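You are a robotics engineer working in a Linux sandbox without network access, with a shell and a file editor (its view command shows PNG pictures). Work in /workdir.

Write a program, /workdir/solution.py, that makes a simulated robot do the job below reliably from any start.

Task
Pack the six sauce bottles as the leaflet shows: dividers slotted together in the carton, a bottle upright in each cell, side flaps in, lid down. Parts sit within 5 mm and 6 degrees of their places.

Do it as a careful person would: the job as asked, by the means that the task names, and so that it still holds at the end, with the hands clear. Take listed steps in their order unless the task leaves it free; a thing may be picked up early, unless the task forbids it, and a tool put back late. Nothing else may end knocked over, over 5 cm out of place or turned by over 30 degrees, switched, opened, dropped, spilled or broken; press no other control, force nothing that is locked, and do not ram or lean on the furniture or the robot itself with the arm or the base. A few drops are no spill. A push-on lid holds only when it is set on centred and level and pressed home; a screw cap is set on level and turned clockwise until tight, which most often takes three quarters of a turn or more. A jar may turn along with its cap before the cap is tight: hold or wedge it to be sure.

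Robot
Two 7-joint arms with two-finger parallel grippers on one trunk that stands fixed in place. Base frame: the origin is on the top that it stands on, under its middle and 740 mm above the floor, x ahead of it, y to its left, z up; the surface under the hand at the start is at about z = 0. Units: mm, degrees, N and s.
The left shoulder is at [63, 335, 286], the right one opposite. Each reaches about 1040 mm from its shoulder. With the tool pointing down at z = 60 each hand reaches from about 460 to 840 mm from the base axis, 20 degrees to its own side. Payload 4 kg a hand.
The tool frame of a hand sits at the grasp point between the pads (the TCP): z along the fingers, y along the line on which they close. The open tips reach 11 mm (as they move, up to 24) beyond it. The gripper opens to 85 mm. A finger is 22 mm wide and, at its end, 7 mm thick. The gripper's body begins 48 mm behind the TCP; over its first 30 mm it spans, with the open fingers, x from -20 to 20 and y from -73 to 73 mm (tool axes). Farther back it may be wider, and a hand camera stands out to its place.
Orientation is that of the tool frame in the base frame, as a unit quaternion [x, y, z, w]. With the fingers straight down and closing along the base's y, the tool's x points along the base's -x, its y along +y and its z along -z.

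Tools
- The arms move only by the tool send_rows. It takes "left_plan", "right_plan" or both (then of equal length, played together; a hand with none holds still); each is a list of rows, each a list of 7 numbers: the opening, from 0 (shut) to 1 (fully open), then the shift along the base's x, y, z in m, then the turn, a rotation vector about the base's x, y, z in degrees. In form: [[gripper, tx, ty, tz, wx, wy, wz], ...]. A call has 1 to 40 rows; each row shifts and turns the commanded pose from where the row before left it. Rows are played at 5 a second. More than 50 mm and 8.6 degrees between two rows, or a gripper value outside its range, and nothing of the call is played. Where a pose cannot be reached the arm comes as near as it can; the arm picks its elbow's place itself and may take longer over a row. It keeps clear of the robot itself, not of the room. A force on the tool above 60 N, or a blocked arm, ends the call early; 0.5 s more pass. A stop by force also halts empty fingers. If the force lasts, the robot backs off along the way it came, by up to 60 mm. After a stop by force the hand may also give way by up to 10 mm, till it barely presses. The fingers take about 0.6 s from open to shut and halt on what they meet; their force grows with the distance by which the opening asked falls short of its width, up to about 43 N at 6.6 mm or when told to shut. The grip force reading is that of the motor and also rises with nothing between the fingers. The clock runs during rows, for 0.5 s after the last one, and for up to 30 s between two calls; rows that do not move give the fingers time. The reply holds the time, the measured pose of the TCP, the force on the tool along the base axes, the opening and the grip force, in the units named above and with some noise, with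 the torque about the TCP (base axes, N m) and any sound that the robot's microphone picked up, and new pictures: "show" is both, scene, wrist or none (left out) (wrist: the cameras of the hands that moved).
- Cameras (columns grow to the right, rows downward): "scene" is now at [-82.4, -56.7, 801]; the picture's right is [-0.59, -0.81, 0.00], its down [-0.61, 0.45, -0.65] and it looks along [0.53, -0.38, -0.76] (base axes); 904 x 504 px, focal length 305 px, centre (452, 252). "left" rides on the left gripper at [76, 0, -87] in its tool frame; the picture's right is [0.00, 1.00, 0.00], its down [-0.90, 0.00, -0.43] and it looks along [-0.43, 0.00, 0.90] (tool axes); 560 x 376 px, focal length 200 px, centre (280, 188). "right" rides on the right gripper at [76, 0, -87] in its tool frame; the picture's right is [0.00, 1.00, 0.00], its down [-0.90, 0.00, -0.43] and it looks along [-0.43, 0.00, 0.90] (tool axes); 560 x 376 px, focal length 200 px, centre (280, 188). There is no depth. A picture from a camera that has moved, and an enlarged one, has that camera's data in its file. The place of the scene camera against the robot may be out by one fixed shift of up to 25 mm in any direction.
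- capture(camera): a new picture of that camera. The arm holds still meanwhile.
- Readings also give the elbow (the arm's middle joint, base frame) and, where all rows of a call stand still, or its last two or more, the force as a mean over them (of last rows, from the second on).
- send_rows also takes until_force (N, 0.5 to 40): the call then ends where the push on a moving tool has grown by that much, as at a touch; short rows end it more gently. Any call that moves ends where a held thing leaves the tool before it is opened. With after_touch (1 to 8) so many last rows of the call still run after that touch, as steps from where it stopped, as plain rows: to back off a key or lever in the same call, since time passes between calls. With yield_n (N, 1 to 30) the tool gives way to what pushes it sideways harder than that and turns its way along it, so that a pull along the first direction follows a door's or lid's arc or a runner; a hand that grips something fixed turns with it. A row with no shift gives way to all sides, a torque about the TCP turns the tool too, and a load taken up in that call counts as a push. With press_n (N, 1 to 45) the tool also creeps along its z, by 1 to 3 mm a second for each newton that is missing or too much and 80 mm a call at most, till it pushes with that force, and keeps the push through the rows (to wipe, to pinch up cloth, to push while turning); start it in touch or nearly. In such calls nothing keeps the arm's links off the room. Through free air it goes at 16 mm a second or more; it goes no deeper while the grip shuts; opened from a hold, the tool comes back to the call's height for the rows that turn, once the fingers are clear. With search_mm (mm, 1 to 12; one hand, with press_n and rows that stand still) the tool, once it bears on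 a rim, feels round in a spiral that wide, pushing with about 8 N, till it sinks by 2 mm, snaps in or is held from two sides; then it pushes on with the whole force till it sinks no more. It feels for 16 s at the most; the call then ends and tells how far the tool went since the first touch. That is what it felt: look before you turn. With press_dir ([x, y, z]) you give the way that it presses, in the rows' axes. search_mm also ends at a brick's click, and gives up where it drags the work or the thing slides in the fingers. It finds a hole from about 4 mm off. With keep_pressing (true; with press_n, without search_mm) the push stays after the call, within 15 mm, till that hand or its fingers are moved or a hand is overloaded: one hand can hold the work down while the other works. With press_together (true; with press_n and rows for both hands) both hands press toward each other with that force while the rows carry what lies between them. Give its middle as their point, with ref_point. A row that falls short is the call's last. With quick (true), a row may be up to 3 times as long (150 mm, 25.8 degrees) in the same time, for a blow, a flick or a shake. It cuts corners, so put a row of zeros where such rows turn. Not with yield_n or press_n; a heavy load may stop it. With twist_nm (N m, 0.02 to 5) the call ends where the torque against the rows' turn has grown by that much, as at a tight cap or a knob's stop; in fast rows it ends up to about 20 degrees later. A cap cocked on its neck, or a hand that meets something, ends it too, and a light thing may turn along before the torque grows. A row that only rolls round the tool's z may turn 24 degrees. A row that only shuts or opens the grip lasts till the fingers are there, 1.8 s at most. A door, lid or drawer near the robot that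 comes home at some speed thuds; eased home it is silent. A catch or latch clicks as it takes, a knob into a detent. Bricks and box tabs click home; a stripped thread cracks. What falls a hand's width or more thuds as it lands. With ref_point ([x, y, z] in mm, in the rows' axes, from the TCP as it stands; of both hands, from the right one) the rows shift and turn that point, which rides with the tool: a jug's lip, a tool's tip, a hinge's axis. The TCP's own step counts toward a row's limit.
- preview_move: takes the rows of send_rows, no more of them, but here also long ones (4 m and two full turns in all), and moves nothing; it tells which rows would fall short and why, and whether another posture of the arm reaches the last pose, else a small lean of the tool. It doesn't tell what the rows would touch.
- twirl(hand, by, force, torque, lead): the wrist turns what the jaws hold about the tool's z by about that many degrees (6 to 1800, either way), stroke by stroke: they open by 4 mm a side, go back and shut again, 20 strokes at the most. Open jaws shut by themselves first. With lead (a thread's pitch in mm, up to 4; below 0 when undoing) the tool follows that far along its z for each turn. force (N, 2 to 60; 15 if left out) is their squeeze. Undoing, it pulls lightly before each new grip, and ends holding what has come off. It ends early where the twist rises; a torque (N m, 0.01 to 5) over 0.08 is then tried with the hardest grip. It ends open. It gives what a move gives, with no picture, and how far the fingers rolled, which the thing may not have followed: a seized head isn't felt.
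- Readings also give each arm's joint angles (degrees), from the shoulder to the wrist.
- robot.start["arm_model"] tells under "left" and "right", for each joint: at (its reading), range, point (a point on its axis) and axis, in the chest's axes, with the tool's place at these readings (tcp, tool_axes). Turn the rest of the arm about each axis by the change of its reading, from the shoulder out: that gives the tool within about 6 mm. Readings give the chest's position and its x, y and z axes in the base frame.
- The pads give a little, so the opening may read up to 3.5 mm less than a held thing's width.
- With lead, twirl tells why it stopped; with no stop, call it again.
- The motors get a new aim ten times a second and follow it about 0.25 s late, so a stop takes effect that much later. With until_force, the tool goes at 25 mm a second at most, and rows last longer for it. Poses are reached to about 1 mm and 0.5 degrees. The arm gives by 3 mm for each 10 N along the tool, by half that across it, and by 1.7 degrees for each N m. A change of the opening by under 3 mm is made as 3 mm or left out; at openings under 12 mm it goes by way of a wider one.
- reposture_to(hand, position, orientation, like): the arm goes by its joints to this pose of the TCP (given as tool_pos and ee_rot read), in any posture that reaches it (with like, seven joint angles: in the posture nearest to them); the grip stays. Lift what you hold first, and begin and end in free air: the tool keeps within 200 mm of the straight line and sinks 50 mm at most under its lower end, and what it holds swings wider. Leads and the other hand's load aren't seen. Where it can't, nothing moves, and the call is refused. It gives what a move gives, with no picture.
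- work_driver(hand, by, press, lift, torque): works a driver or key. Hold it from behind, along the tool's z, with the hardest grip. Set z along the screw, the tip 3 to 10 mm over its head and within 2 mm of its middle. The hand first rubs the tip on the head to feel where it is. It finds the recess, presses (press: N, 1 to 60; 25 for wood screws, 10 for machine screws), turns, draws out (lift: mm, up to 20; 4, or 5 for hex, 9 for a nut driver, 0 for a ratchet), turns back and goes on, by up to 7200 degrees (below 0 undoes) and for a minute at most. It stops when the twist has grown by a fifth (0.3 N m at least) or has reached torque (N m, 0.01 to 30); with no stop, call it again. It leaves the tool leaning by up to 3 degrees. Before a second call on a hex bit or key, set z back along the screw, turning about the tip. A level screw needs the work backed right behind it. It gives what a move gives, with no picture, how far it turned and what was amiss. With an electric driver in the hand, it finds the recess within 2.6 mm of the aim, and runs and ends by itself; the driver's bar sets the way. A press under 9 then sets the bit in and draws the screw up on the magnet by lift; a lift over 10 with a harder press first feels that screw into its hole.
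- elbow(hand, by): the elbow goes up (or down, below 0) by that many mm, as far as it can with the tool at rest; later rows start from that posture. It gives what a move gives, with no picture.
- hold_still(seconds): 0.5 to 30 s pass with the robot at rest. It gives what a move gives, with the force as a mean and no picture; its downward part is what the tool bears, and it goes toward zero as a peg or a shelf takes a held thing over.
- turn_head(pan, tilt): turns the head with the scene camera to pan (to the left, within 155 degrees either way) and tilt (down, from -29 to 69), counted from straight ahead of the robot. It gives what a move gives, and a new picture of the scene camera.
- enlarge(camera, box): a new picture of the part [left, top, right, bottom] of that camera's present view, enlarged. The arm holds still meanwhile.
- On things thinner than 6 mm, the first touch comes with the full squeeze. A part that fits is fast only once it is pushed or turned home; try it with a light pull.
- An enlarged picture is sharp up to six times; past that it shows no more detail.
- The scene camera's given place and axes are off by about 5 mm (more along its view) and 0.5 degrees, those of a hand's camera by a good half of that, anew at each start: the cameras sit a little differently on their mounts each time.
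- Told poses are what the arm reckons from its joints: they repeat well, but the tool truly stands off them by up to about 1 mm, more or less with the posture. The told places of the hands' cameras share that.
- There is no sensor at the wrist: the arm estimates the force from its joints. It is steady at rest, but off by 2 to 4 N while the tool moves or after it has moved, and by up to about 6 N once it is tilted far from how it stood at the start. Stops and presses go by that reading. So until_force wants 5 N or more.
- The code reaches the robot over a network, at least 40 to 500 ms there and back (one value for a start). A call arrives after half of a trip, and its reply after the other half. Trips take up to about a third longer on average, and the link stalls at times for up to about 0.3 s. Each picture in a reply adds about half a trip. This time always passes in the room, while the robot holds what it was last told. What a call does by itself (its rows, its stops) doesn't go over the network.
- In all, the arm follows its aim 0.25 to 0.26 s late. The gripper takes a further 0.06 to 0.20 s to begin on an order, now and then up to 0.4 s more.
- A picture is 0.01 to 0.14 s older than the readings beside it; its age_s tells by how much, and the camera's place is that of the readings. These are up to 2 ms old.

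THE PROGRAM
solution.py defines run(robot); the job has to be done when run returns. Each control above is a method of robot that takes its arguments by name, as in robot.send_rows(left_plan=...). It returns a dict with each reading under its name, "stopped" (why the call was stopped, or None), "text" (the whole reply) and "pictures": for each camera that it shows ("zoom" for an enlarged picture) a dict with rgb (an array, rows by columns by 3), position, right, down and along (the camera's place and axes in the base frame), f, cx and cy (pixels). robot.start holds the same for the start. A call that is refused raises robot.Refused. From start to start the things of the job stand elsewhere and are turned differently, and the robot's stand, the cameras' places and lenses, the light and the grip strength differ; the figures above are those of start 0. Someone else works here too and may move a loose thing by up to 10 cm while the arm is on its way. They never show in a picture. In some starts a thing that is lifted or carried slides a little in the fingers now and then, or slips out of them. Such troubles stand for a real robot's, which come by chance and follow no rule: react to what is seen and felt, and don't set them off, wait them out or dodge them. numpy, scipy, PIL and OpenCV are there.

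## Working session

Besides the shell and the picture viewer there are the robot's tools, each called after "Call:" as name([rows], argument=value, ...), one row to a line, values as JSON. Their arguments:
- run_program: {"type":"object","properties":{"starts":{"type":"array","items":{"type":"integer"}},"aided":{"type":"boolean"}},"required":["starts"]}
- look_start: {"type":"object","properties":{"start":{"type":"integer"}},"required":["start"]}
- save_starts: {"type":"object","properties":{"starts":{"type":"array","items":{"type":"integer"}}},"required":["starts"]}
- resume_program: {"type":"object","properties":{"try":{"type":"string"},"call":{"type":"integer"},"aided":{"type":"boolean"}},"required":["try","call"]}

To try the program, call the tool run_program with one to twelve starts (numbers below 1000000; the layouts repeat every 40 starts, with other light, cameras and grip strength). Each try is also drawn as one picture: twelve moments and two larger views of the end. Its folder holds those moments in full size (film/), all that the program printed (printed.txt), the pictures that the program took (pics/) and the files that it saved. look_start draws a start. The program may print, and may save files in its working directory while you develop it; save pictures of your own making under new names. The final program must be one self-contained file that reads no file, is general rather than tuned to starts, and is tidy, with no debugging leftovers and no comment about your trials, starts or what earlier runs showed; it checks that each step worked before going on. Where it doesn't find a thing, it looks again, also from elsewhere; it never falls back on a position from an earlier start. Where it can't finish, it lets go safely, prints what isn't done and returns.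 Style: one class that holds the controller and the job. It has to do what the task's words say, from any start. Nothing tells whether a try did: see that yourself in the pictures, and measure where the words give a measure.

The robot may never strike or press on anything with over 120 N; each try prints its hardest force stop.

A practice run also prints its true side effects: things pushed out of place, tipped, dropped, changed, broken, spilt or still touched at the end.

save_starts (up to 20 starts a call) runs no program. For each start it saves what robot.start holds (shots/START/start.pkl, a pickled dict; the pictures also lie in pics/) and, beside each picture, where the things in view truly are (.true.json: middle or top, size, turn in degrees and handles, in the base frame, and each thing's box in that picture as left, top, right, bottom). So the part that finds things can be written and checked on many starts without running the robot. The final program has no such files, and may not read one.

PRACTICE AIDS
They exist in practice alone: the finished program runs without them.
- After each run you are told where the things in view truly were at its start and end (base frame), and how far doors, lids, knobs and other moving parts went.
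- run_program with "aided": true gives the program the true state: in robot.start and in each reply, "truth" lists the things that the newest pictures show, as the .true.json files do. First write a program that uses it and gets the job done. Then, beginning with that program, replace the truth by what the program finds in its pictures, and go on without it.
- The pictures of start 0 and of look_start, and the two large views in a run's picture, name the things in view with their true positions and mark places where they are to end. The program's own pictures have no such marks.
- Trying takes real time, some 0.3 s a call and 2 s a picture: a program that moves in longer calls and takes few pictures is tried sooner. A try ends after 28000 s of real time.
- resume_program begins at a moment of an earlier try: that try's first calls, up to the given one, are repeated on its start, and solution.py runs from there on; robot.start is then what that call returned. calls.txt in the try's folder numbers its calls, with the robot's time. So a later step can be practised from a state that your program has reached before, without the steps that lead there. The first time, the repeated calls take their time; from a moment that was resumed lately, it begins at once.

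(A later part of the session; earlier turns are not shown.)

```bash
cd /workdir; sed -n 1,420p dev/p3.py
```

```text
"""Packs six sauce bottles into a carton: dividers, bottles, side flaps, lid.

The right arm does the work and its hand camera does the seeing; the left arm is parked.
Lengths are in mm and angles in degrees. A pose is a 4 x 4 matrix in the base frame, a box is
(pose of its middle, half sizes), and a grasp is the tool's pose in the frame of a part's foot.
The carton's state is (x, y, yaw, lid, first flap, second flap), with the lid on its +y side.
The rest's state is (x, y, yaw, lengthwise offset of the next divider).
"""
import itertools
from types import SimpleNamespace

import cv2
import numpy as np
from scipy.spatial.transform import Rotation

UPPER_ARM, FOREARM, WRIST = 421.0, 314.0, 309.5
JAWS, TIP, PAD = 85.0, 24.0, 12.0  # full opening; finger tips and pad middles beyond the TCP
JOINT_LOW = np.array([-170, -100, 20, -150, 10, -200])  # all joints but the third, which is planned at 0
JOINT_HIGH = np.array([95, 120, 144, 150, 113, 200])
DOWN = np.diag([1.0, -1.0, -1.0, 1.0])
CRUISE = 250.0  # height that clears the open lid
CELLS = [(-58, 29), (58, 29), (0, 29), (-58, -29), (58, -29), (0, -29)]
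DIVIDERS = [SimpleNamespace(half=84.5, slot=45, seat=(0, 0, 3, 0), grips=(0, -52, 52)),
            SimpleNamespace(half=55.5, slot=0, seat=(-29, 0, 3, 90), grips=(-20, 20, -30, 30, -39, 39)),
            SimpleNamespace(half=55.5, slot=-45, seat=(29, 0, 3, 90), grips=(-20, 20, -30, 30, -39, 39))]
CAP = 93.0  # height of a cap's middle over the bottle's foot
CAP_WIDTH, BODY_WIDTH = 26.4, 47.0
CAP_TILTS = (0, -10, -20, -28, 10, 20, 28, -36, 36)
# Rings round a bottle by radius (negative: its far side) and height, and how red and how light they should look.
BANDS = [(-12, 101, 0.5, 0), (-14.5, 105, -0.5, 0), (12.5, 87, 0.5, 0), (14, 82, -0.5, 0), (21, 62, 0, -0.3),
         (23.5, 52, -0.5, -0.4), (23.5, 47.5, 1, 0), (23.5, 43, -0.5, 0.4), (23.5, 20, -0.4, 0.3), (23.5, 14, 0.4, 0)]
CARTON_SPREAD = (20, 20, 10, 10, 10, 10)
REST_SPREAD = (20, 20, 10, 2)
SWING = range(135, 54, -10)  # the lid's angles while its crease is worked
SEATED = 16.0  # a part may have slid this far down the fingers when it meets the carton's floor


class BottlePacker:
    def __init__(self, robot):
        self.robot = robot
        self.reading = robot.start
        self.shoulder, self.left_shoulder = (
            np.add(robot.start["chest position"], [*robot.start["arm_model"][hand]["point"][0][:2], 0])
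            for hand in ("right", "left"))
        self.opening = JAWS
        self.mount = np.zeros(6)
        self.carton = np.array([0.0, 0.0, 0.0, 112.0, 118.0, 118.0])
        self.rest = None
        self.bottles = []
        self.fallen = []
        self.stands = []
        self.seated = 0
        self.filled = []
        self.offsets = {}
        self.skews = {}
        self.worked = False
        self.load = None
        self.setbacks = 0

    # ------------------------------------------------------------------ shapes

    @staticmethod
    def frame(x=0, y=0, z=0, rz=0, ry=0, rx=0):
        (cz, cy, cx), (sz, sy, sx) = np.cos(np.radians([rz, ry, rx])), np.sin(np.radians([rz, ry, rx]))
        return np.array([[cz * cy, cz * sy * sx - sz * cx, cz * sy * cx + sz * sx, x],
                         [sz * cy, sz * sy * sx + cz * cx, sz * sy * cx - cz * sx, y],
                         [-sy, cy * sx, cy * cx, z],
                         [0, 0, 0, 1]])

    @staticmethod
    def apply(pose, points):
        return np.asarray(points) @ pose[:3, :3].T + pose[:3, 3]

    def above(self, pose, height):
        return self.frame(z=height) @ pose

    def standing(self, state):
        return self.frame(state[0], state[1], 0, state[2])

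    def pivoted(self, grasp, tilt):
        return grasp @ self.frame(z=PAD, ry=tilt) @ self.frame(z=-PAD)

    @staticmethod
    def tilt(grasp):
        return np.degrees(np.arctan2(grasp[0, 2], grasp[0, 0]))

    def cap_grasp(self, tilt):
        return self.pivoted(self.frame(z=109) @ DOWN, tilt)

    def lid_frame(self, state, angle):
        return self.standing(state) @ self.frame(0, 58, 115.5, rx=90 - angle)

    def carton_boxes(self, state):
        base = self.standing(state)
        boxes = [(base @ self.frame(z=1.5), (87, 58, 1.5))]
        boxes += [(base @ self.frame(y=58 * side, z=57), (88.5, 1.5, 57)) for side in (-1, 1)]
        boxes += [(base @ self.frame(x=87 * side, z=55.5), (1.5, 56.5, 55.5)) for side in (-1, 1)]
        boxes.append((self.lid_frame(state, state[3]) @ self.frame(0, 0.5, 58), (88.2, 1.5, 58.4)))
        for side, angle in zip((-1, 1), state[4:]):
            flap = base @ self.frame(87 * side, 0, 112.5, ry=side * (angle - 90))
            boxes.append((flap @ self.frame(z=22.5), (1.5, 54.2, 23)))
        return boxes

    def divider_stand(self, state, index):
        return self.standing(state) @ self.frame(state[3] * (index == self.seated), DIVIDERS[index].slot, 8)

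    def divider_boxes(self, foot, index):
        return [(foot @ self.frame(z=42), (DIVIDERS[index].half, 1.5, 42))]

    def rest_boxes(self, state):
        base = self.standing(state)
        boxes = [(base @ self.frame(z=4), (42, 70, 4))]
        boxes += [(base @ self.frame(x, y, 16), (8, length, 8)) for x in (-34, 34)
                  for y, length in ((-59, 11), (-22.5, 19.5), (22.5, 19.5), (59, 11))]
        for index in range(self.seated + bool(self.load), len(DIVIDERS)):
            boxes += self.divider_boxes(self.divider_stand(state, index), index)
        return boxes

    def bottle_boxes(self, foot):
        return [(foot @ self.frame(z=35), (22, 22, 35)), (foot @ self.frame(z=87), (12, 12, 17))]

    def loose_boxes(self, without=None):
        feet = [self.frame(*spot) for spot in self.bottles if spot is not without] + self.fallen
        return [box for foot in feet for box in self.bottle_boxes(foot)]

    @staticmethod
    def hand_spans(width):
        """Low and high corners, in the tool frame, of boxes round the fingers, palm, camera, wrist and links."""
        half = width / 2
        spans = [(-11, 11, half + 7, -14, 24), (-7.5, 7.5, half + 13, -17, 17), (-14, 14, half + 16, -38, -15),
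                 (-20, 20, half + 18, -85, -38), (-54, 97, 15, -130, -80), (-38, 38, 38, -130, -88),
                 (-42, 77, 46, -175, -130), (-42, 42, 42, -350, -175)]
        knuckle = 62 + half / 4
        spans += [(-12, 12, np.interp(z, (-92, -76, -62, -22), (42, knuckle, knuckle, half + 31)), z - 4, z + 4)
                  for z in range(-88, -23, 8)]
        spans = np.array(spans)
        return spans[:, [0, 2, 3]] * [1, -1, 1], spans[:, [1, 2, 4]]

    def cloud(self, boxes, spacing):
        clouds = []
        for pose, half in boxes:
            step = max(spacing, min(half) / 2)
            axes = [np.linspace(-size, size, int(2 * size / step) + 2) if size > 4 else [0.0] for size in half]
            clouds.append(self.apply(pose, np.stack(np.meshgrid(*axes), -1).reshape(-1, 3)))
        return np.concatenate(clouds)

    def obstacles(self, without=None, lowest=55):
        """Points of all that the hand has to keep off: carton, contents, loose bottles, mast and arm bases."""
        base = self.standing(self.carton)
        boxes = self.carton_boxes(self.carton) + self.loose_boxes(without)
        for index in range(self.seated):
            boxes += self.divider_boxes(base @ self.frame(*DIVIDERS[index].seat), index)
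        for cell in self.filled:
            boxes += self.bottle_boxes(base @ self.frame(*cell, 3))
        boxes += [(self.frame(z=105), (85, 32, 15)), (self.frame(z=115, ry=-14) @ self.frame(z=250), (32, 32, 250))]
        angle, height = np.mgrid[0:6.2:0.4, 10:700:25].reshape(2, -1)
        columns = [np.c_[x + 72 * np.cos(angle), y + 72 * np.sin(angle), height]
                   for x, y, _ in (self.shoulder, self.left_shoulder)]
        cloud = np.concatenate([self.cloud(boxes, 7), *columns])
        return cloud[cloud[:, 2] > lowest]

    def fenced(self):
        """All obstacles down to the table, and two walls that bound the sector in which the job's things stand."""
        things = np.array([self.carton[:2], self.tool()[:2, 3], *self.stands]) - self.shoulder[:2]
        azimuths = np.degrees(np.arctan2(things[:, 1], things[:, 0]))
        walls = [(self.frame(*self.shoulder[:2], 140, azimuth) @ self.frame(350, aside), (350, 1, 140))
                 for azimuth, aside in ((azimuths.min(), -130), (azimuths.max(), 130))]
        return np.concatenate([self.obstacles(lowest=0), self.cloud(walls, 25)])

    def surroundings(self):
        cloud = self.obstacles()
        return cloud[np.linalg.norm(cloud[:, :2] - self.carton[:2], axis=1) > 140]

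    # ------------------------------------------------------------------ seeing

    def look(self):
        """A white-balanced picture of the hand camera, its colour layers and what the hand hides in it."""
        shot = self.robot.capture(camera="right")["pictures"]["right"]
        rgb = cv2.GaussianBlur(shot["rgb"].astype(np.float32), (0, 0), 0.7) + 2
        tint = np.log(rgb / rgb[..., 1:2]).reshape(-1, 3)
        cast = np.abs(tint).max(1)
        rgb /= np.exp(np.median(tint[cast <= max(0.15, np.percentile(cast, 5))], axis=0))
        red, yellow = np.log(rgb[..., 0] / rgb[..., 1]), np.log(rgb[..., 1] / rgb[..., 2])
        pose = np.eye(4)
        pose[:3] = np.transpose([shot[key] for key in ("right", "down", "along", "position")])
        blind = [(self.tool() @ self.frame(*(low + high) / 2), (high - low) / 2 + 2)
                 for low, high in zip(*self.hand_spans(self.width())) if high[0] < 40]
        if self.load:
            foot = self.tool() @ np.linalg.inv(self.load.grasp)
            blind += [(foot @ middle, np.add(half, (14, 3, 10))) for middle, half in self.load.boxes]
        return SimpleNamespace(
            rgb=rgb, card=np.minimum.reduce([(yellow - 0.06) / 0.2, red / 0.12, (0.5 - red) / 0.1]).clip(0, 1),
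            yellow=rgb[..., 1] - rgb[..., 2], red=red - 0.8 * yellow.clip(0),
            pose=pose, blind=blind, focal=shot["f"], centre=np.array([shot["cx"], shot["cy"]]) - 0.5)

    def camera(self, view):
        return view.pose @ self.frame(*self.mount)

    def sample(self, view, layer, points):
        """The layer's values where a two-dimensional array of points shows; NaN outside the picture."""
        local = self.apply(np.linalg.inv(self.camera(view)), points)
        pixels = local[..., :2] / local[..., 2:].clip(1) * view.focal + view.centre
        return cv2.remap(layer, pixels.clip(-9, 9999).astype(np.float32), None, cv2.INTER_LINEAR,
                         borderValue=(np.nan,) * 3)

    @staticmethod
    def covered(eye, points, boxes):
        """Whether the rays from the eye through the points meet a box."""
        hit = np.zeros(points.shape[:-1], bool)
        for pose, half in boxes:
            origin, ray = (eye - pose[:3, 3]) @ pose[:3, :3], (points - eye) @ pose[:3, :3] + 1e-9
            middle, spread = -origin / ray, np.abs(half / ray)
            hit |= (middle + spread).min(-1) > (middle - spread).max(-1).clip(0)
        return hit

    def outline(self, eye, boxes):
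        """Points on the boxes' silhouettes: box number, place in the unit box, place in the room, outward normal."""
        edges = []
        for owner, (pose, half) in enumerate(boxes):
            origin = (eye - pose[:3, 3]) @ pose[:3, :3]
            for axis, first, second in itertools.product(range(3), (-1, 1), (-1, 1)):
                signs = np.roll([0, first, second], axis)
                if (signs * origin > half).sum() == 1:
                    count = int(half[axis] / 2) + 1
                    spots = signs + np.outer((np.arange(count) * 2 + 1) / count - 1, np.eye(3)[axis])
                    normal = np.cross(np.eye(3)[axis], signs * half - origin)
                    normal *= np.sign(normal @ (signs * half)) / np.linalg.norm(normal)
                    edges.append(([owner] * count, np.c_[spots, np.ones(count)], self.apply(pose, spots * half),
                                  [pose[:3, :3] @ normal] * count))
        return [np.concatenate(column) for column in zip(*edges)]

    def trace(self, view, boxes, others, reach):
        """Seeks the border of the card colour within so many pixels of the boxes' free outline."""
        camera = self.camera(view)
        eye = camera[:3, 3]
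        owners, spots, points, normals = self.outline(eye, boxes)
        pixel = ((points - eye) @ camera[:3, 2]).clip(1)[:, None] / view.focal
        outward = pixel * normals
        free = ~self.covered(eye, points + np.multiply.outer([0.3, 1.5, 3], outward), boxes + others).any(0)
        free &= ~self.covered(eye, points + np.multiply.outer([-4, 0, 4], outward), view.blind).any(0)
        steps = np.arange(-reach - 4, reach + 4.1, 0.5)
        lines = points[:, None] + steps[:, None] * outward[:, None]
        card, yellow = self.sample(view, view.card, lines), self.sample(view, view.yellow, lines)
        free &= np.isfinite(card[:, np.abs(steps) <= 4]).all(1)
        steps = steps[4:-4]
        gate = np.nan_to_num(card[:, 2:-6] - card[:, 8:]).clip(0)
        drop = np.nan_to_num(yellow[:, 3:-5] - yellow[:, 5:-3]).clip(0)
        peak = np.argmax(gate ** 2 * drop ** 0.5 * np.exp(-(steps / reach) ** 2 / 2), axis=1)
        weight = drop ** 4 * (np.abs(steps - steps[peak, None]) <= 1.5) + 1e-9
        found = free & (gate[np.arange(len(peak)), peak] > 0.35)
        return SimpleNamespace(owners=owners[found], spots=spots[found], expected=free.sum(),
                               planes=(normals @ camera[:3, :3] / pixel)[found],
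                               offset=(weight @ steps / weight.sum(1))[found])

    def fit(self, views, model, state, spread, others, reaches=(8, 4, 2, 2), calibrate=False):
        """Moves a model onto the card borders in the views. Gives its state and the share of its outline that fits.

        With calibrate, the camera's place on the hand is fitted as well.
        """
        size = len(state)
        start = np.r_[state, self.mount] if calibrate else np.array(state, float)
        spread = np.r_[spread, [3] * 3, [0.4] * 3] if calibrate else np.array(spread, float)

        def offsets(trial, traces):
            if calibrate:
                self.mount = trial[size:]
            poses = np.array([pose * [*half, 1] for pose, half in model(trial[:size])])
            return np.concatenate([
                np.einsum("ni,nij,nj->n", edge.planes, (np.linalg.inv(self.camera(view)) @ poses)[edge.owners, :3],
                          edge.spots) for view, edge in zip(views, traces)])

        values = start
        for reach in reaches:
            traces = [self.trace(view, model(values[:size]), others, reach) for view in views]
            slopes = np.transpose([offsets(values + step, traces) for step in np.eye(len(values)) * 0.01]) / 0.01
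            seen = np.concatenate([edge.offset for edge in traces])
            change = np.zeros(len(values))
            for scale in np.geomspace(reach, 0.5, 6):
                weighted = slopes.T / (1 + ((seen - slopes @ change) / scale) ** 2) / 2
                change = np.linalg.solve(weighted @ slopes + np.diag(spread ** -2),
                                         weighted @ seen - (values - start) / spread ** 2)
            values = values + change
            misses = np.abs(seen - offsets(values, traces))
        return values[:size], (misses < 1.2).sum() / (sum(edge.expected for edge in traces) + 10)

    def search(self, views, model, shape, spread, others):
        """Finds a card model anywhere in reach: votes of the card colour give guesses, their fits decide."""
        step = 10
        floor = np.mgrid[-450:900:step, -900:1000:step, :1].T[0] + [*self.shoulder[:2], 0]
        core = [(pose, np.maximum(np.subtract(half, 6), 1)) for pose, half in model([0, 0, 0, *shape])]
        inside = self.cloud(core, 30)
        cards = []
        for view in views:
            pixels = np.indices(view.card.shape[::-1]).T
            rays = np.dstack([pixels - view.centre, np.full(view.card.shape, view.focal)])
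            hidden = self.covered(view.pose[:3, 3], self.apply(view.pose, rays), view.blind + others)
            cards.append(np.where(hidden, np.float32("nan"), view.card))
        layers = []
        for height in range(0, int(inside[:, 2].max()) + step, step):
            votes = np.ma.masked_invalid([self.sample(view, card, floor + [0, 0, height])
                                          for view, card in zip(views, cards)])
            layers.append((votes.mean(0) + votes.min(0)).filled(0.5) / 2)
        guesses = []
        for yaw in range(0, 360, 10):
            cells = np.rint(self.apply(self.frame(rz=yaw), inside) / step).astype(int)
            score = sum(np.roll(layers[z], (-y, -x), (0, 1)) for x, y, z in cells) / len(cells)
            peaks = score == cv2.dilate(score, np.ones((5, 5)))
            peaks &= (score > 0.27) & (np.linalg.norm(floor - [*self.shoulder[:2], 0], axis=-1) < 760)
            guesses += [(value, [*spot[:2], yaw, *shape]) for value, spot in zip(score[peaks], floor[peaks])]
        fits = [self.fit(views, model, guess, spread, others, (8, 4, 2)) for _, guess in sorted(guesses)[-24:]]
        return max(fits, key=lambda fit: fit[1], default=(None, 0))

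    def patches(self, view):
        """For each whole red patch of a view: the eye, the ray to its middle and its solid angle."""
        camera = self.camera(view)
        mask = cv2.morphologyEx((view.red > 0.3).astype(np.uint8), cv2.MORPH_OPEN, np.ones((3, 3)))
        count, labels = cv2.connectedComponents(mask)
        for label in range(1, count):
            pixels = np.argwhere(labels == label)[:, ::-1]
            rays = np.c_[(pixels - view.centre) / view.focal, np.ones(len(pixels))]
            lengths = np.linalg.norm(rays, axis=1)
            ray = camera[:3, :3] @ (lengths ** -4 @ rays)
            ray /= np.linalg.norm(ray)
            if ray[2] < -0.3 and pixels.min() > 0 and (pixels.max(0) + 1 < labels.shape[::-1]).all():
                yield np.r_[camera[:3, 3], ray, (lengths ** -3).sum() / view.focal ** 2]

    @staticmethod
    def as_caps(patches, height):
        """Where red patches would be as bottle caps at a height, and their sizes as a share of a cap's."""
        eyes, rays, angles = np.split(np.reshape(patches, (-1, 7)).T, [3, 6])
        distances = (height - eyes[2]) / rays[2]
        return (eyes + distances * rays).T, angles[0] * distances ** 2 / 550 / (np.hypot(*rays[:2]) - rays[2])

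    def find_caps(self, views):
        """Gives the places in the room at which views from different sides agree on a cap, with those views."""
        seen = [(patch, view) for view in views for patch in self.patches(view)]
        while seen:
            patches = np.array([patch for patch, _ in seen])
            rays = patches[:, 3:6]
            groups = []
            for height in CAP + np.arange(-75, 60, 3):
                places, sizes = self.as_caps(patches, height)
                votes = (1 - ((places - places[:, None]) ** 2).sum(-1) / 100).clip(0) * (abs(sizes - 1) < 0.7)
                crossing = ((votes > 0) & (rays @ rays.T < 0.98)).any(1) * votes.diagonal()
                scores = (votes.sum(1) + 0.5 * (height == CAP)) * crossing
                members = votes[scores.argmax()] > 0
                groups.append((scores.max(), places[members], members))
            score, places, members = max(groups, key=lambda group: group[0])
            if not score:
                return
            yield np.median(places, axis=0), [view for _, view in itertools.compress(seen, members)]
            seen = list(itertools.compress(seen, ~members))

    def likeness(self, view, feet):
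        """How much a view shows of a bottle's cap, dark shoulder and label at each of the poses: up to about 2."""
        eyes = np.linalg.inv(feet) @ self.camera(view)[:, 3]
        angle = np.arctan2(eyes[:, 1:2], eyes[:, :1]) + np.tile(np.linspace(-1, 1, 13), len(BANDS))
        radius, height, red, light = np.repeat(BANDS, 13, axis=0).T
        skin = np.stack(np.broadcast_arrays(radius * np.cos(angle), radius * np.sin(angle), height, 1), -1)
        skin = skin @ np.swapaxes(feet[:, :3], 1, 2)
        red = self.sample(view, view.red.clip(0, 0.7), skin) @ red / 13
        light = np.log(self.sample(view, view.rgb[..., 2], skin)) @ light / 13
        return np.nan_to_num(red + 0.7 * np.tanh(light / 0.7))

    def bottle_under(self, caps, views):
        """The likeliest foot pose of a bottle with its cap near one of the places, and its likeness in two views."""
        def likest(poses):
            likeness = np.sort([self.likeness(view, poses) for view in views], axis=0)
            ends = poses[:, 2] @ [[0, 0], [0, 0], [0, CAP], [1, 1]]
            afloat = (ends.max(1) < 55) * np.abs(ends - BODY_WIDTH / 2).sum(1)
            scores = likeness.mean(0) - afloat / 80
            choice = scores.argmax()
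            return SimpleNamespace(score=scores[choice], foot=poses[choice], likeness=likeness[-2:, choice].mean())

        turns = [self.frame(0, 0, 0, heading, lean) for heading in range(0, 360, 8) for lean in range(0, 150, 9)]
        turns = turns @ self.frame(z=-CAP)
        fits = sorted((likest(self.frame(*cap) @ turns) for cap in caps), key=lambda fit: fit.score)[-10:]
        for step in (3, 3, 2, 2, 1, 1):
            moves = [self.frame(x, y, z + 60, 0, 1.5 * ry, 1.5 * rx)
                     for x, y, z, ry, rx in itertools.product((-step, 0, step), repeat=5)] @ self.frame(z=-60)
            fits = [likest(fit.foot @ moves) for fit in fits]
        fit = max(fits, key=lambda fit: fit.score)
        return fit.foot, fit.likeness

    def bottle_near(self, cap, views):
        """Like bottle_under, but also tries the reddest places round the cap, save those of upright bottles."""
        grid = np.mgrid[-99:100:9, -99:100:9, 14:170:9].reshape(3, 23, -1).T + [*cap[:2], 0]
        red = sum(np.nan_to_num(self.sample(view, view.red.clip(0, 0.7), grid)) for view in views)
        packed = [self.apply(self.standing(self.carton), [*cell, 0])[:2] for cell in self.filled]
        for spot in self.bottles + packed:
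            red[np.linalg.norm(grid - [*spot, CAP + 6], axis=-1) < 17] = 0
        return self.bottle_under([cap, *grid.reshape(-1, 3)[np.argsort(red, axis=None)[-160:]]], views)

    def find_bottles(self, views):
        """Sorts the bottles that the views show into packed, standing and fallen ones."""
        standing, fallen = [], []
        for cap, witnesses in self.find_caps(views):
            local = (cap[:2] - self.carton[:2]) @ self.standing(self.carton)[:2, :2]
            inside = (np.abs(local) < (100, 70)).all()
            cells = [cell for cell in CELLS if np.linalg.norm(local - cell) < 9 and -8 < cap[2] - CAP < 16]
            if not inside and abs(cap[2] - CAP) < 10:
                standing.append(cap[:2])
            elif (np.abs(local) < (140, 110)).all() or cap[2] < CAP:
                foot, likeness = self.bottle_under([cap], witnesses)
                if cells and (foot[2, 2] > 0.9 or likeness < 1.3):
                    self.filled += set(cells) - set(self.filled)
                elif likeness > 0.7:
                    fallen.append((likeness, foot))
        self.bottles = standing[:self.bottles_due()]
        fallen.sort(key=lambda item: -item[0])
        self.fallen = [foot for _, foot in fallen[:self.bottles_due() - len(self.bottles)]]
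        self.stands = max(self.stands, list(self.bottles), key=len)

    def free_cells(self):
        return [cell for cell in CELLS if cell not in self.filled]

    def bottles_due(self):
        return len(self.free_cells()) - (bool(self.load) and self.seated == len(DIVIDERS))

    def confirm(self, support, needed, thing):
```

```bash
cd /workdir; sed -n 420,830p dev/p3.py
```

```text
    def confirm(self, support, needed, thing):
        """Each setback has been followed by a new survey, so it takes less to confirm what that found."""
        if support < max(needed - 0.1 * self.setbacks, 0.35):
            raise RuntimeError(f"{thing} is not where it was")

    def see_carton(self):
        view = self.look()
        others = self.rest_boxes(self.rest) + self.loose_boxes()
        state, support = self.fit([view], self.carton_boxes, self.carton, CARTON_SPREAD, others, (12, 6, 3, 2))
        self.confirm(support, 0.62, "the carton")
        self.carton = state
        return view

    def see_hinges(self, views):
        """Fits the carton anew, trying the whole range of each of its hinges."""
        others = self.rest_boxes(self.rest) + self.loose_boxes()
        for hinge in (3, 4, 5):
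            trials = [np.r_[self.carton[:hinge], angle, self.carton[hinge + 1:]]
                      for angle in (self.carton[hinge], 30, 60, 90, 115, 140, 165)]
            fits = [self.fit(views, self.carton_boxes, trial, CARTON_SPREAD, others, (10, 4, 2)) for trial in trials]
            state, support = max(fits, key=lambda fit: fit[1])
            self.carton = state if support > fits[0][1] + 0.02 else fits[0][0]

    def see_rest(self, views):
        others = self.carton_boxes(self.carton) + self.loose_boxes()
        state, _ = self.fit(views, self.rest_boxes, self.rest, REST_SPREAD, others)
        self.confirm(self.fit(views[-1:], self.rest_boxes, state, REST_SPREAD, others, (2,))[1], 0.5, "the rest")
        self.rest = state

    def see_cap(self, spot, needed=True):
        """The place of the cap near the spot; the spot itself where the cap is hidden in part."""
        for place, size in zip(*self.as_caps(list(self.patches(self.look())), CAP)):
            if np.linalg.norm(place[:2] - spot) < 15 and abs(size - 1) < 0.7:
                return place[:2] if 0.85 < size < 1.35 else spot
        if needed:
            raise RuntimeError("a bottle is not where it should be")
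        return spot

    def see_slip(self, view):
        """Corrects the grasp where the held bottle has slid or swung in the fingers. Tells whether it has swung."""
        grasp = self.load.grasp
        if self.tilt(grasp) > 15:  # the bottle's shoulder hides its label
            return False
        trials = [grasp] + [self.frame(z=slide) @ self.pivoted(grasp, swing) for slide in range(-6, 13)
                            for swing in range(-20, round(15 - self.tilt(grasp)))]
        likeness = self.likeness(view, self.tool() @ np.linalg.inv(trials))
        if likeness.max() > max(likeness[0] + 0.3, 1.05):
            self.load.grasp = trials[likeness.argmax()]
        return abs(self.tilt(self.load.grasp) - self.tilt(grasp)) > 4.5

    def skew(self, views, index):
        """By how much the light top edge of a seated divider is turned from its place."""
        trials = list(itertools.product(range(-32, 33), range(-2, 3)))
        tops = [self.frame(*DIVIDERS[index].seat) @ self.frame(0, shift, 84, turn) for turn, shift in trials]
        tops = np.swapaxes((self.standing(self.carton) @ tops)[:, :3], 1, 2)
        lines = [[(x, y, 0, 1) for x in range(-52, 53, 2) if abs(x) > 8] @ tops for y in (-3.5, 0, 3.5)]
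        contrast = 0
        for view in views:
            left, edge, right = (np.log(self.sample(view, view.rgb[..., 1], line)) for line in lines)
            contrast += np.nansum((edge - np.maximum(left, right)).clip(-0.1, 0.4), axis=1)
        return trials[contrast.argmax()][0]

    def offset(self, views, cell):
        """How far the far rim of its cap shows a packed bottle to stand off the middle of its cell."""
        shifts = np.mgrid[-8:8.1:0.5, -8:8.1:0.5, :1].T.reshape(-1, 1, 3)
        top = self.standing(self.carton) @ self.frame(*cell, 106)
        contrast = 0
        for view in views:
            eye = np.linalg.inv(top) @ self.camera(view)[:, 3]
            angle = np.arctan2(-eye[1], -eye[0]) + np.linspace(-1.6, 1.6, 25)
            rim = np.c_[np.cos(angle), np.sin(angle), np.zeros(25)]
            inner, outer = (self.sample(view, view.rgb, self.apply(top, shifts + size * rim)) for size in (11, 14))
            contrast += np.nansum((inner - outer) @ (1, -1.8, 0.8), axis=1)
        return shifts[contrast.argmax(), 0, :2]

    def see_contents(self):
        views = self.circle(self.carton[:2])
        self.see_carton()
        self.see_hinges(views)
        self.skews = {index: self.skew(views, index) for index in (1, 2)}
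        self.offsets = {cell: self.offset(views, cell) for cell in self.filled}

    def narrowed(self):
        """The middle cells into which a short divider is turned too far."""
        return [(0, 29 if skew * DIVIDERS[index].seat[0] > 0 else -29)
                for index, skew in self.skews.items() if abs(skew) > 3 + 0.4 * self.setbacks]

    def astray(self):
        """The cells whose bottles are not known to stand well between straight dividers."""
        return [cell for cell in CELLS if cell in self.narrowed()
                or np.linalg.norm(self.offsets.get(cell, np.inf)) > min(3.6 + 0.3 * self.setbacks, 5)]

    def circle(self, spot, headings=(-110, 0, 110)):
        """Views of a spot from above, with the camera turned to each of the headings."""
        radial = np.degrees(np.arctan2(*(spot - self.shoulder[:2])[::-1]))
        views = []
        for heading in headings:
            poses = [self.frame(*spot, 114, radial + heading + turn) @ DOWN @ self.frame(ry=tilt)
                     @ self.frame(-34, 0, -170 - self.hanging())
                     for turn, tilt in itertools.product((0, 20, -20, 40, -40, 90, -90, 180), (0, 10, -10, 20, -20))]
            self.travel(max(poses, key=lambda pose: min(self.slack([pose]), 1)))
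            views.append(self.look())
        return views

    def survey(self):
        """Finds the carton, the rest and the bottles; while one is missing, it looks from further places."""
        views, self.skews = [], {}
        for azimuths, turn, out in ((range(80, -60, -27), 90, 380), (range(-100, 80, 35), 0, 340),
                                    (range(70, -70, -27), -90, 460)):
            for azimuth in azimuths:
                self.travel(self.station(azimuth, turn, out), opening=0 if self.load else JAWS)
                views.append(self.look())
            state, support = self.search(views, self.carton_boxes, self.carton[3:], CARTON_SPREAD, [])
            if support > 0.3:
                views += self.circle(state[:2])
                state, support = self.fit(views, self.carton_boxes, state, CARTON_SPREAD, [], (12, 8, 4, 2, 2), True)
            missing = "the carton" if support < 0.6 else None
            if missing:
                self.mount = np.zeros(6)
                continue
            self.carton = state
            self.find_bottles(views)
            if self.seated + bool(self.load) < len(DIVIDERS):
                others = self.carton_boxes(self.carton) + self.loose_boxes()
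                state, support = self.search(views, self.rest_boxes, [0], REST_SPREAD, others)
                missing = "the next divider" if support < 0.5 else None
                if missing:
                    continue
                self.rest = state
            self.see_hinges(views[-3:])
            if self.seated == len(DIVIDERS) and not self.fallen and len(self.bottles) < self.bottles_due():
                foot, likeness = self.bottle_near([*self.carton[:2], 120], views[-3:])
                self.fallen = [foot] if likeness > 1.25 and foot[2, 2] < 0.97 else []
            if len(self.bottles + self.fallen) == self.bottles_due():
                break
        if missing:
            raise RuntimeError(f"{missing} is nowhere to be seen")

    # ------------------------------------------------------------------ planning

    def posture(self, poses):
        """Joint angles for tool poses, with the elbow straight above the line from shoulder to wrist."""
        wrist = poses[..., :3, 3] - WRIST * poses[..., :3, 2] - self.shoulder
        azimuth = np.arctan2(wrist[..., 1], wrist[..., 0])
        bend = ((wrist ** 2).sum(-1) - UPPER_ARM ** 2 - FOREARM ** 2) / (2 * UPPER_ARM * FOREARM)
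        elbow = np.arccos(np.clip(bend, -1, 1))
        lean = (np.arctan2(np.hypot(wrist[..., 0], wrist[..., 1]), wrist[..., 2])
                - np.arctan2(FOREARM * np.sin(elbow), UPPER_ARM + FOREARM * np.cos(elbow)))
        forearm = Rotation.from_euler("ZY", np.stack([azimuth, lean + elbow], -1)).as_matrix()
        local = np.swapaxes(forearm, -1, -2) @ poses[..., :3, :3]
        roll = np.arctan2(-local[..., 1, 2], local[..., 0, 2])
        pitch = np.arccos(np.clip(local[..., 2, 2], -1, 1))
        spin = np.arctan2(local[..., 2, 1], local[..., 2, 0])
        return np.degrees(np.stack([azimuth, lean, elbow, roll, pitch, spin], -1))

    def slack(self, poses):
        """The least angle that a joint has to spare along the poses."""
        joints = self.posture(np.array(poses))
        joints[:, -1] = np.unwrap(joints[:, -1], period=360)
        return np.minimum(joints - JOINT_LOW, JOINT_HIGH - joints).min()

    def room(self, poses, width, cloud):
        """The least gap from the hand to the cloud and the table along the poses; the finger tips may come nearer."""
        low, high = self.hand_spans(width)
        least = 30.0
        for pose in poses:
            local = (cloud - pose[:3, 3]) @ pose[:3, :3]
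            local = local[(np.abs(local[:, :2]) < (126, 100)).all(1) & (local[:, 2] < 54)]
            gaps = np.maximum(low.T[:, None] - local.T[..., None], local.T[..., None] - high.T[:, None]).max(0)
            gaps = np.vstack([gaps, pose[2, 3] + np.minimum(low * pose[2, :3], high * pose[2, :3]).sum(1)])
            gaps[:, :2] += 5
            least = gaps.min(initial=least)
        return least

    def merit(self, poses, width, cloud):
        """Rates a path by its room and slack: about 8 where both are ample, below 0 where the hand would touch."""
        slack = self.slack(poses)
        if slack < 0:
            return slack - 100
        room = self.room(poses, width, cloud)
        spin = abs(self.posture(poses[0])[-1])
        return min(slack * 3, room, 8) + min(slack, room, 30) / 30 - spin / 200 - max(spin - 165, 0) / 10

    def best(self, feet, grasp, width, cloud, aside=(0, 0)):
        """The merit and number of the foot pose from which a part is best raised, or onto which it is lowered."""
        steps = [self.frame(), self.frame(z=28)] + [self.frame(*aside, z) for z in (35, 60, 85, 110, 140, 235)]
        merits = [self.merit([step @ foot @ grasp for step in steps], width, cloud) for foot in feet]
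        return max(merits), int(np.argmax(merits))

    def aside(self, spot):
        """The sideways step that takes the way down to a spot out from under the lid."""
        edge = self.lid_frame(self.carton, self.carton[3]) @ self.frame(z=116)
        along = np.clip((spot - edge[:2, 3]) @ edge[:2, 0], -88, 88)
        away = spot - self.apply(edge, [along, 0, 0])[:2]
        gaps = [np.linalg.norm(spot - other) - 54 for other in self.bottles if other is not spot]
        return away / np.linalg.norm(away) * np.clip(min([95 - np.linalg.norm(away), *gaps]), 0, 50)

    def plan_divider_seat(self, index, grasp, cloud):
        seats = [self.frame(*DIVIDERS[index].seat) @ self.frame(rz=flip) for flip in (0, 180)]
        merit, choice = self.best(self.standing(self.carton) @ seats, grasp, 13, cloud)
        return SimpleNamespace(merit=merit, seat=seats[choice])

    def plan_divider(self, index):
        cloud = self.obstacles()
        stand = self.divider_stand(self.rest, index)
        aside = self.aside(stand[:2, 3])
        turns = [self.frame(), self.frame(rz=180)]
        plans = []
        for tilt, offset in itertools.product(range(-32, 33, 8), DIVIDERS[index].grips):
            grasp = self.pivoted(self.frame(offset, 0, 84.5) @ DOWN, tilt)
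            pick, choice = self.best(stand @ turns, grasp, 20, cloud, aside)
            place = self.plan_divider_seat(index, grasp, cloud).merit
            plans.append(SimpleNamespace(rank=pick + place - abs(tilt) / 8 - abs(offset) / 12,
                                         merit=min(pick, place), turn=turns[choice], grasp=grasp, aside=aside))
        return max(plans, key=lambda plan: plan.rank)

    def plan_cell(self, grasp, cloud):
        plans = []
        for cell in self.free_cells():
            seats = [self.frame(*cell, 3, heading) for heading in range(0, 360, 15)]
            merit, choice = self.best(self.standing(self.carton) @ seats, grasp, 34, cloud)
            plans.append(SimpleNamespace(merit=merit, seat=seats[choice], cell=cell))
            if merit > 5:
                break
        return max(plans, key=lambda plan: plan.merit)

    def plan_bottle(self, spot):
        cloud = self.obstacles(without=spot)
        aside = self.aside(spot)
        turns = [self.frame(rz=heading) for heading in range(0, 360, 15)]
        plans = []
        for tilt in CAP_TILTS:
            grasp = self.cap_grasp(tilt)
            merit, choice = self.best(self.frame(*spot) @ turns, grasp, 46, cloud, aside)
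            if merit > -5:
                merit = min(merit, self.plan_cell(grasp, cloud).merit)
            plans.append(SimpleNamespace(merit=merit - abs(tilt) / 20, turn=turns[choice], grasp=grasp,
                                         aside=aside, spot=spot))
            if merit > 5:
                break
        return max(plans, key=lambda plan: plan.merit)

    def plan_stand(self, grasp, width, cloud):
        """Where to stand a held bottle among the places where bottles stood; failing that, where to lay it."""
        spots = [(first + second) / 2 for first, second in itertools.combinations_with_replacement(self.stands, 2)]
        gaps = np.array([np.linalg.norm(cloud[:, :2] - spot, axis=1).min() for spot in spots])
        plans = []
        for attitude, cost in ((self.frame(), 0), (self.frame(z=24, ry=90 * np.sign(grasp[0, 2] or 1)), 9)):
            for index in np.argsort(-gaps)[:6]:
                feet = [self.frame(*spots[index], 0, heading) @ attitude @ self.frame(z=-50 * bool(cost))
                        for heading in range(0, 360, 20)]
                merit, choice = self.best(feet, grasp, width + 14, cloud)
                merit = min(merit, gaps[index] - (60 if cost else 30))
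                plans.append(SimpleNamespace(merit=merit - cost, foot=feet[choice]))
                if merit > 7:
                    return max(plans, key=lambda plan: plan.merit)
        return max(plans, key=lambda plan: plan.merit)

    def plan_rescue(self, foot):
        """The best way to a grip on a fallen bottle, by its body or by its cap."""
        cloud = self.fenced()
        aside = self.aside(self.apply(foot, [0, 0, 50])[:2]) * (foot[2, 3] < 55)
        grips = [(40, BODY_WIDTH, tilt) for tilt in (-90, -75, -60, -45, 45, 60, 75, 90)]
        grips += [(CAP, CAP_WIDTH, tilt) for tilt in range(-90, 1, 15)]
        plans = []
        for height, width, tilt in grips:
            grasp = self.pivoted(self.frame(z=height + PAD) @ DOWN, tilt) @ self.frame(z=-2)
            place = self.plan_stand(grasp, width, cloud).merit
            for heading in range(0, 360, 10):
                turned = foot @ self.frame(rz=heading)
                way = [self.frame(*aside, 10) @ turned @ grasp @ self.frame(z=-60), turned @ grasp @ self.frame(z=-45),
                       turned @ grasp]
                path = [*way, turned @ grasp @ self.frame(z=-20), self.above(way[0], 70), self.above(way[0], 140)]
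                merit = self.merit(path, width + 14, cloud) if way[0][2, 2] < -0.55 else -100
                plans.append(SimpleNamespace(rank=2 * merit + place - abs(tilt) / 15 + width / 10 + 3 * -way[0][2, 2],
                                             merit=merit, foot=turned, way=way, width=width))
        return max(plans, key=lambda plan: plan.rank)

    def roomier_shift(self):
        """A small shift of the carton that frees the parts which stand too near its lid or flaps, if any do."""
        home = self.carton
        corners = [self.apply(self.standing(self.rest), [x, y, 0])[:2] for x in (-30, 0, 30) for y in (-45, 45)]
        spots = np.array([*self.bottles, *corners])
        rated = []
        for length, heading in [(0, 0), *itertools.product((20, 36), range(0, 360, 30))]:
            shift = length * self.frame(rz=heading)[:2, 0]
            self.carton = home + [*shift, 0, 0, 0, 0]
            outside = np.abs((spots - self.carton[:2]) @ self.standing(home)[:2, :2]) - (88.5, 59.5)
            if not length or np.linalg.norm(outside.clip(0), axis=1).min() > 40:
                plans = [self.plan_divider(2), *map(self.plan_bottle, self.bottles)]
                rated.append((sum(np.clip(plan.merit, -30, 4) for plan in plans) - length / 30, shift))
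                if not length and min(plan.merit for plan in plans) > 2:
                    break
        self.carton = home
        return max(rated, key=lambda item: item[0])[1]

    # ------------------------------------------------------------------ moving

    def tool(self):
        pose = self.frame(*self.reading["right_tool_pos"])
        pose[:3, :3] = Rotation.from_quat(self.reading["right_ee_rot"]).as_matrix()
        return pose

    def width(self):
        return self.reading["right_width"]

    def hanging(self):
        return self.load.grasp[2, 3] if self.load else TIP

    def play(self, *poses, start=None, opening=None, speed=220, rest=0, **options):
        """Takes the tool through the poses in straight lines and tells whether it got there."""
        if opening is not None:
            self.opening = opening
        rows = []
        for here, there in itertools.pairwise([self.tool() if start is None else start, *poses]):
            shift = there[:3, 3] - here[:3, 3]
            turn = Rotation.from_matrix(there[:3, :3] @ here[:3, :3].T).as_rotvec(degrees=True)
            count = int(max(np.linalg.norm(shift) * 5 / speed, np.linalg.norm(turn) / 8.5)) + 1
            rows += [[self.opening / JAWS, *(shift / count / 1000).tolist(), *(turn / count).tolist()]] * count
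        rows += [[self.opening / JAWS] + [0.0] * 6] * rest
        for first in range(0, len(rows), 40):
            self.reading = self.robot.send_rows(right_plan=rows[first:first + 40], **options)
            if self.load and self.width() < self.load.width / 2:
                self.load = None
                raise RuntimeError("a part slipped out of the fingers")
            if self.reading["stopped"] or "out of reach" in self.reading["text"]:
                return False
        return True

    def move(self, *poses, **options):
        if not self.play(*poses, **options):
            raise RuntimeError(self.reading["stopped"] or "a pose is out of the arm's reach")

    def feel(self, *poses, beyond=0, force=8, speed=25):
        """Goes slowly through the poses until a touch. Gives the height that is left above the last."""
        self.play(*poses[:-1], self.above(poses[-1], -beyond), speed=speed, until_force=force)
        return self.tool()[2, 3] - poses[-1][2, 3]

    def reposture(self, pose):
        """Goes to the pose by the joints, which also brings a wandered elbow back."""
        try:
            self.reading = self.robot.reposture_to(
                hand="right", position=pose[:3, 3].tolist(),
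                orientation=Rotation.from_matrix(pose[:3, :3]).as_quat().tolist(),
                like=np.insert(self.posture(pose), 2, 0).clip(-170, 170).tolist())
        except self.robot.Refused:
            return False
        return not self.reading["stopped"]

    def sweep(self, goal):
        """Goes straight to the goal but round the shoulder, turning the tool the way that its last joint allows."""
        ends = np.array([self.tool(), goal])
        joints = self.posture(ends)
        joints[0, -1] += 360 * round((self.reading["right_joint angles"][-1] - joints[0, -1]) / 360)
        wrists = ends[:, :3, 3] - WRIST * ends[:, :3, 2] - self.shoulder
        radii = np.hypot(*wrists.T[:2])
        arc, yaw = np.diff([joints[:, 0], joints[:, 0] + joints[:, -1]]).ravel()
        tilt = Rotation.from_matrix((ends[0].T @ self.frame(rz=-yaw) @ ends[1])[:3, :3]).as_rotvec()
        count = max(np.linalg.norm(wrists[1] - wrists[0]) / 36, abs(arc) / 6, abs(yaw) / 8)
        path = []
        for share in np.linspace(0, 1, int(count) + 2)[1:]:
            blend = np.array([1 - share, share])
            out = max(np.sinc(arc / 180) / (blend * np.sinc(blend * arc / 180) / radii).sum(), min(*radii, 270))
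            wrist = self.shoulder + self.apply(self.frame(rz=blend @ joints[:, 0]), [out, 0, blend @ wrists[:, 2]])
            pose = self.frame(rz=share * yaw) @ ends[0]
            pose[:3, :3] = pose[:3, :3] @ Rotation.from_rotvec(share * tilt).as_matrix()
            pose[:3, 3] = wrist + WRIST * pose[:3, 2]
            path.append(pose)
        return self.play(*path)

    def raised(self, pose):
        """The pose lifted till the hand and its load clear the lid, or as far as the arm can lift it."""
        for rise in np.arange(CRUISE + max(self.hanging(), 55) - pose[2, 3], 0, -5):
            if self.slack([self.above(pose, rise)]) > 0:
                return self.above(pose, rise)
        return pose

    def rise(self):
        self.play(self.raised(self.tool()), rest=2)

    def travel(self, goal, opening=None):
        """Rises and crosses over to the pose raised above the goal, arriving with the elbow up."""
        goal = self.raised(goal)
        if self.raised(self.tool())[2, 3] > self.tool()[2, 3] + 5:
            self.rise()
        ways = (self.sweep, self.reposture) if self.load else (self.reposture, self.sweep)
        if not any(way(goal) for way in ways):
            raise RuntimeError("the arm finds no way to its next place")
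        sag = self.shoulder[2] + UPPER_ARM * np.cos(np.radians(self.posture(goal)[1])) - self.reading["right_elbow"][2]
        if sag > 100:
            self.reading = self.robot.elbow(hand="right", by=float(min(sag, 300)))
        self.move(goal, opening=opening, rest=2)

    def station(self, azimuth, turn=0, out=380):
        return self.frame(*self.shoulder[:2], 500, azimuth) @ self.frame(out, rz=turn) @ DOWN

    def park_left(self):
        lift = np.clip(350 - self.reading["left_tool_pos"][2], 0, 400)
        self.robot.send_rows(left_plan=[[1.0, 0.0, 0.0, float(lift) / 10000, 0.0, 0.0, 0.0]] * 10)
        pose = self.frame(*self.left_shoulder[:2], 500, 55) @ self.frame(380) @ DOWN
        self.reading = self.robot.reposture_to(
            hand="left", position=pose[:3, 3].tolist(),
            orientation=Rotation.from_matrix(pose[:3, :3]).as_quat().tolist(),
            like=np.insert(self.posture(self.station(-55)), 2, 0).tolist())

    # ------------------------------------------------------------------ handling parts

    def way_down(self, pick, aside):
        return [self.frame(*aside, 35) @ pick, self.above(pick, 28), pick]

    def grip(self, foot, way, boxes, width):
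```

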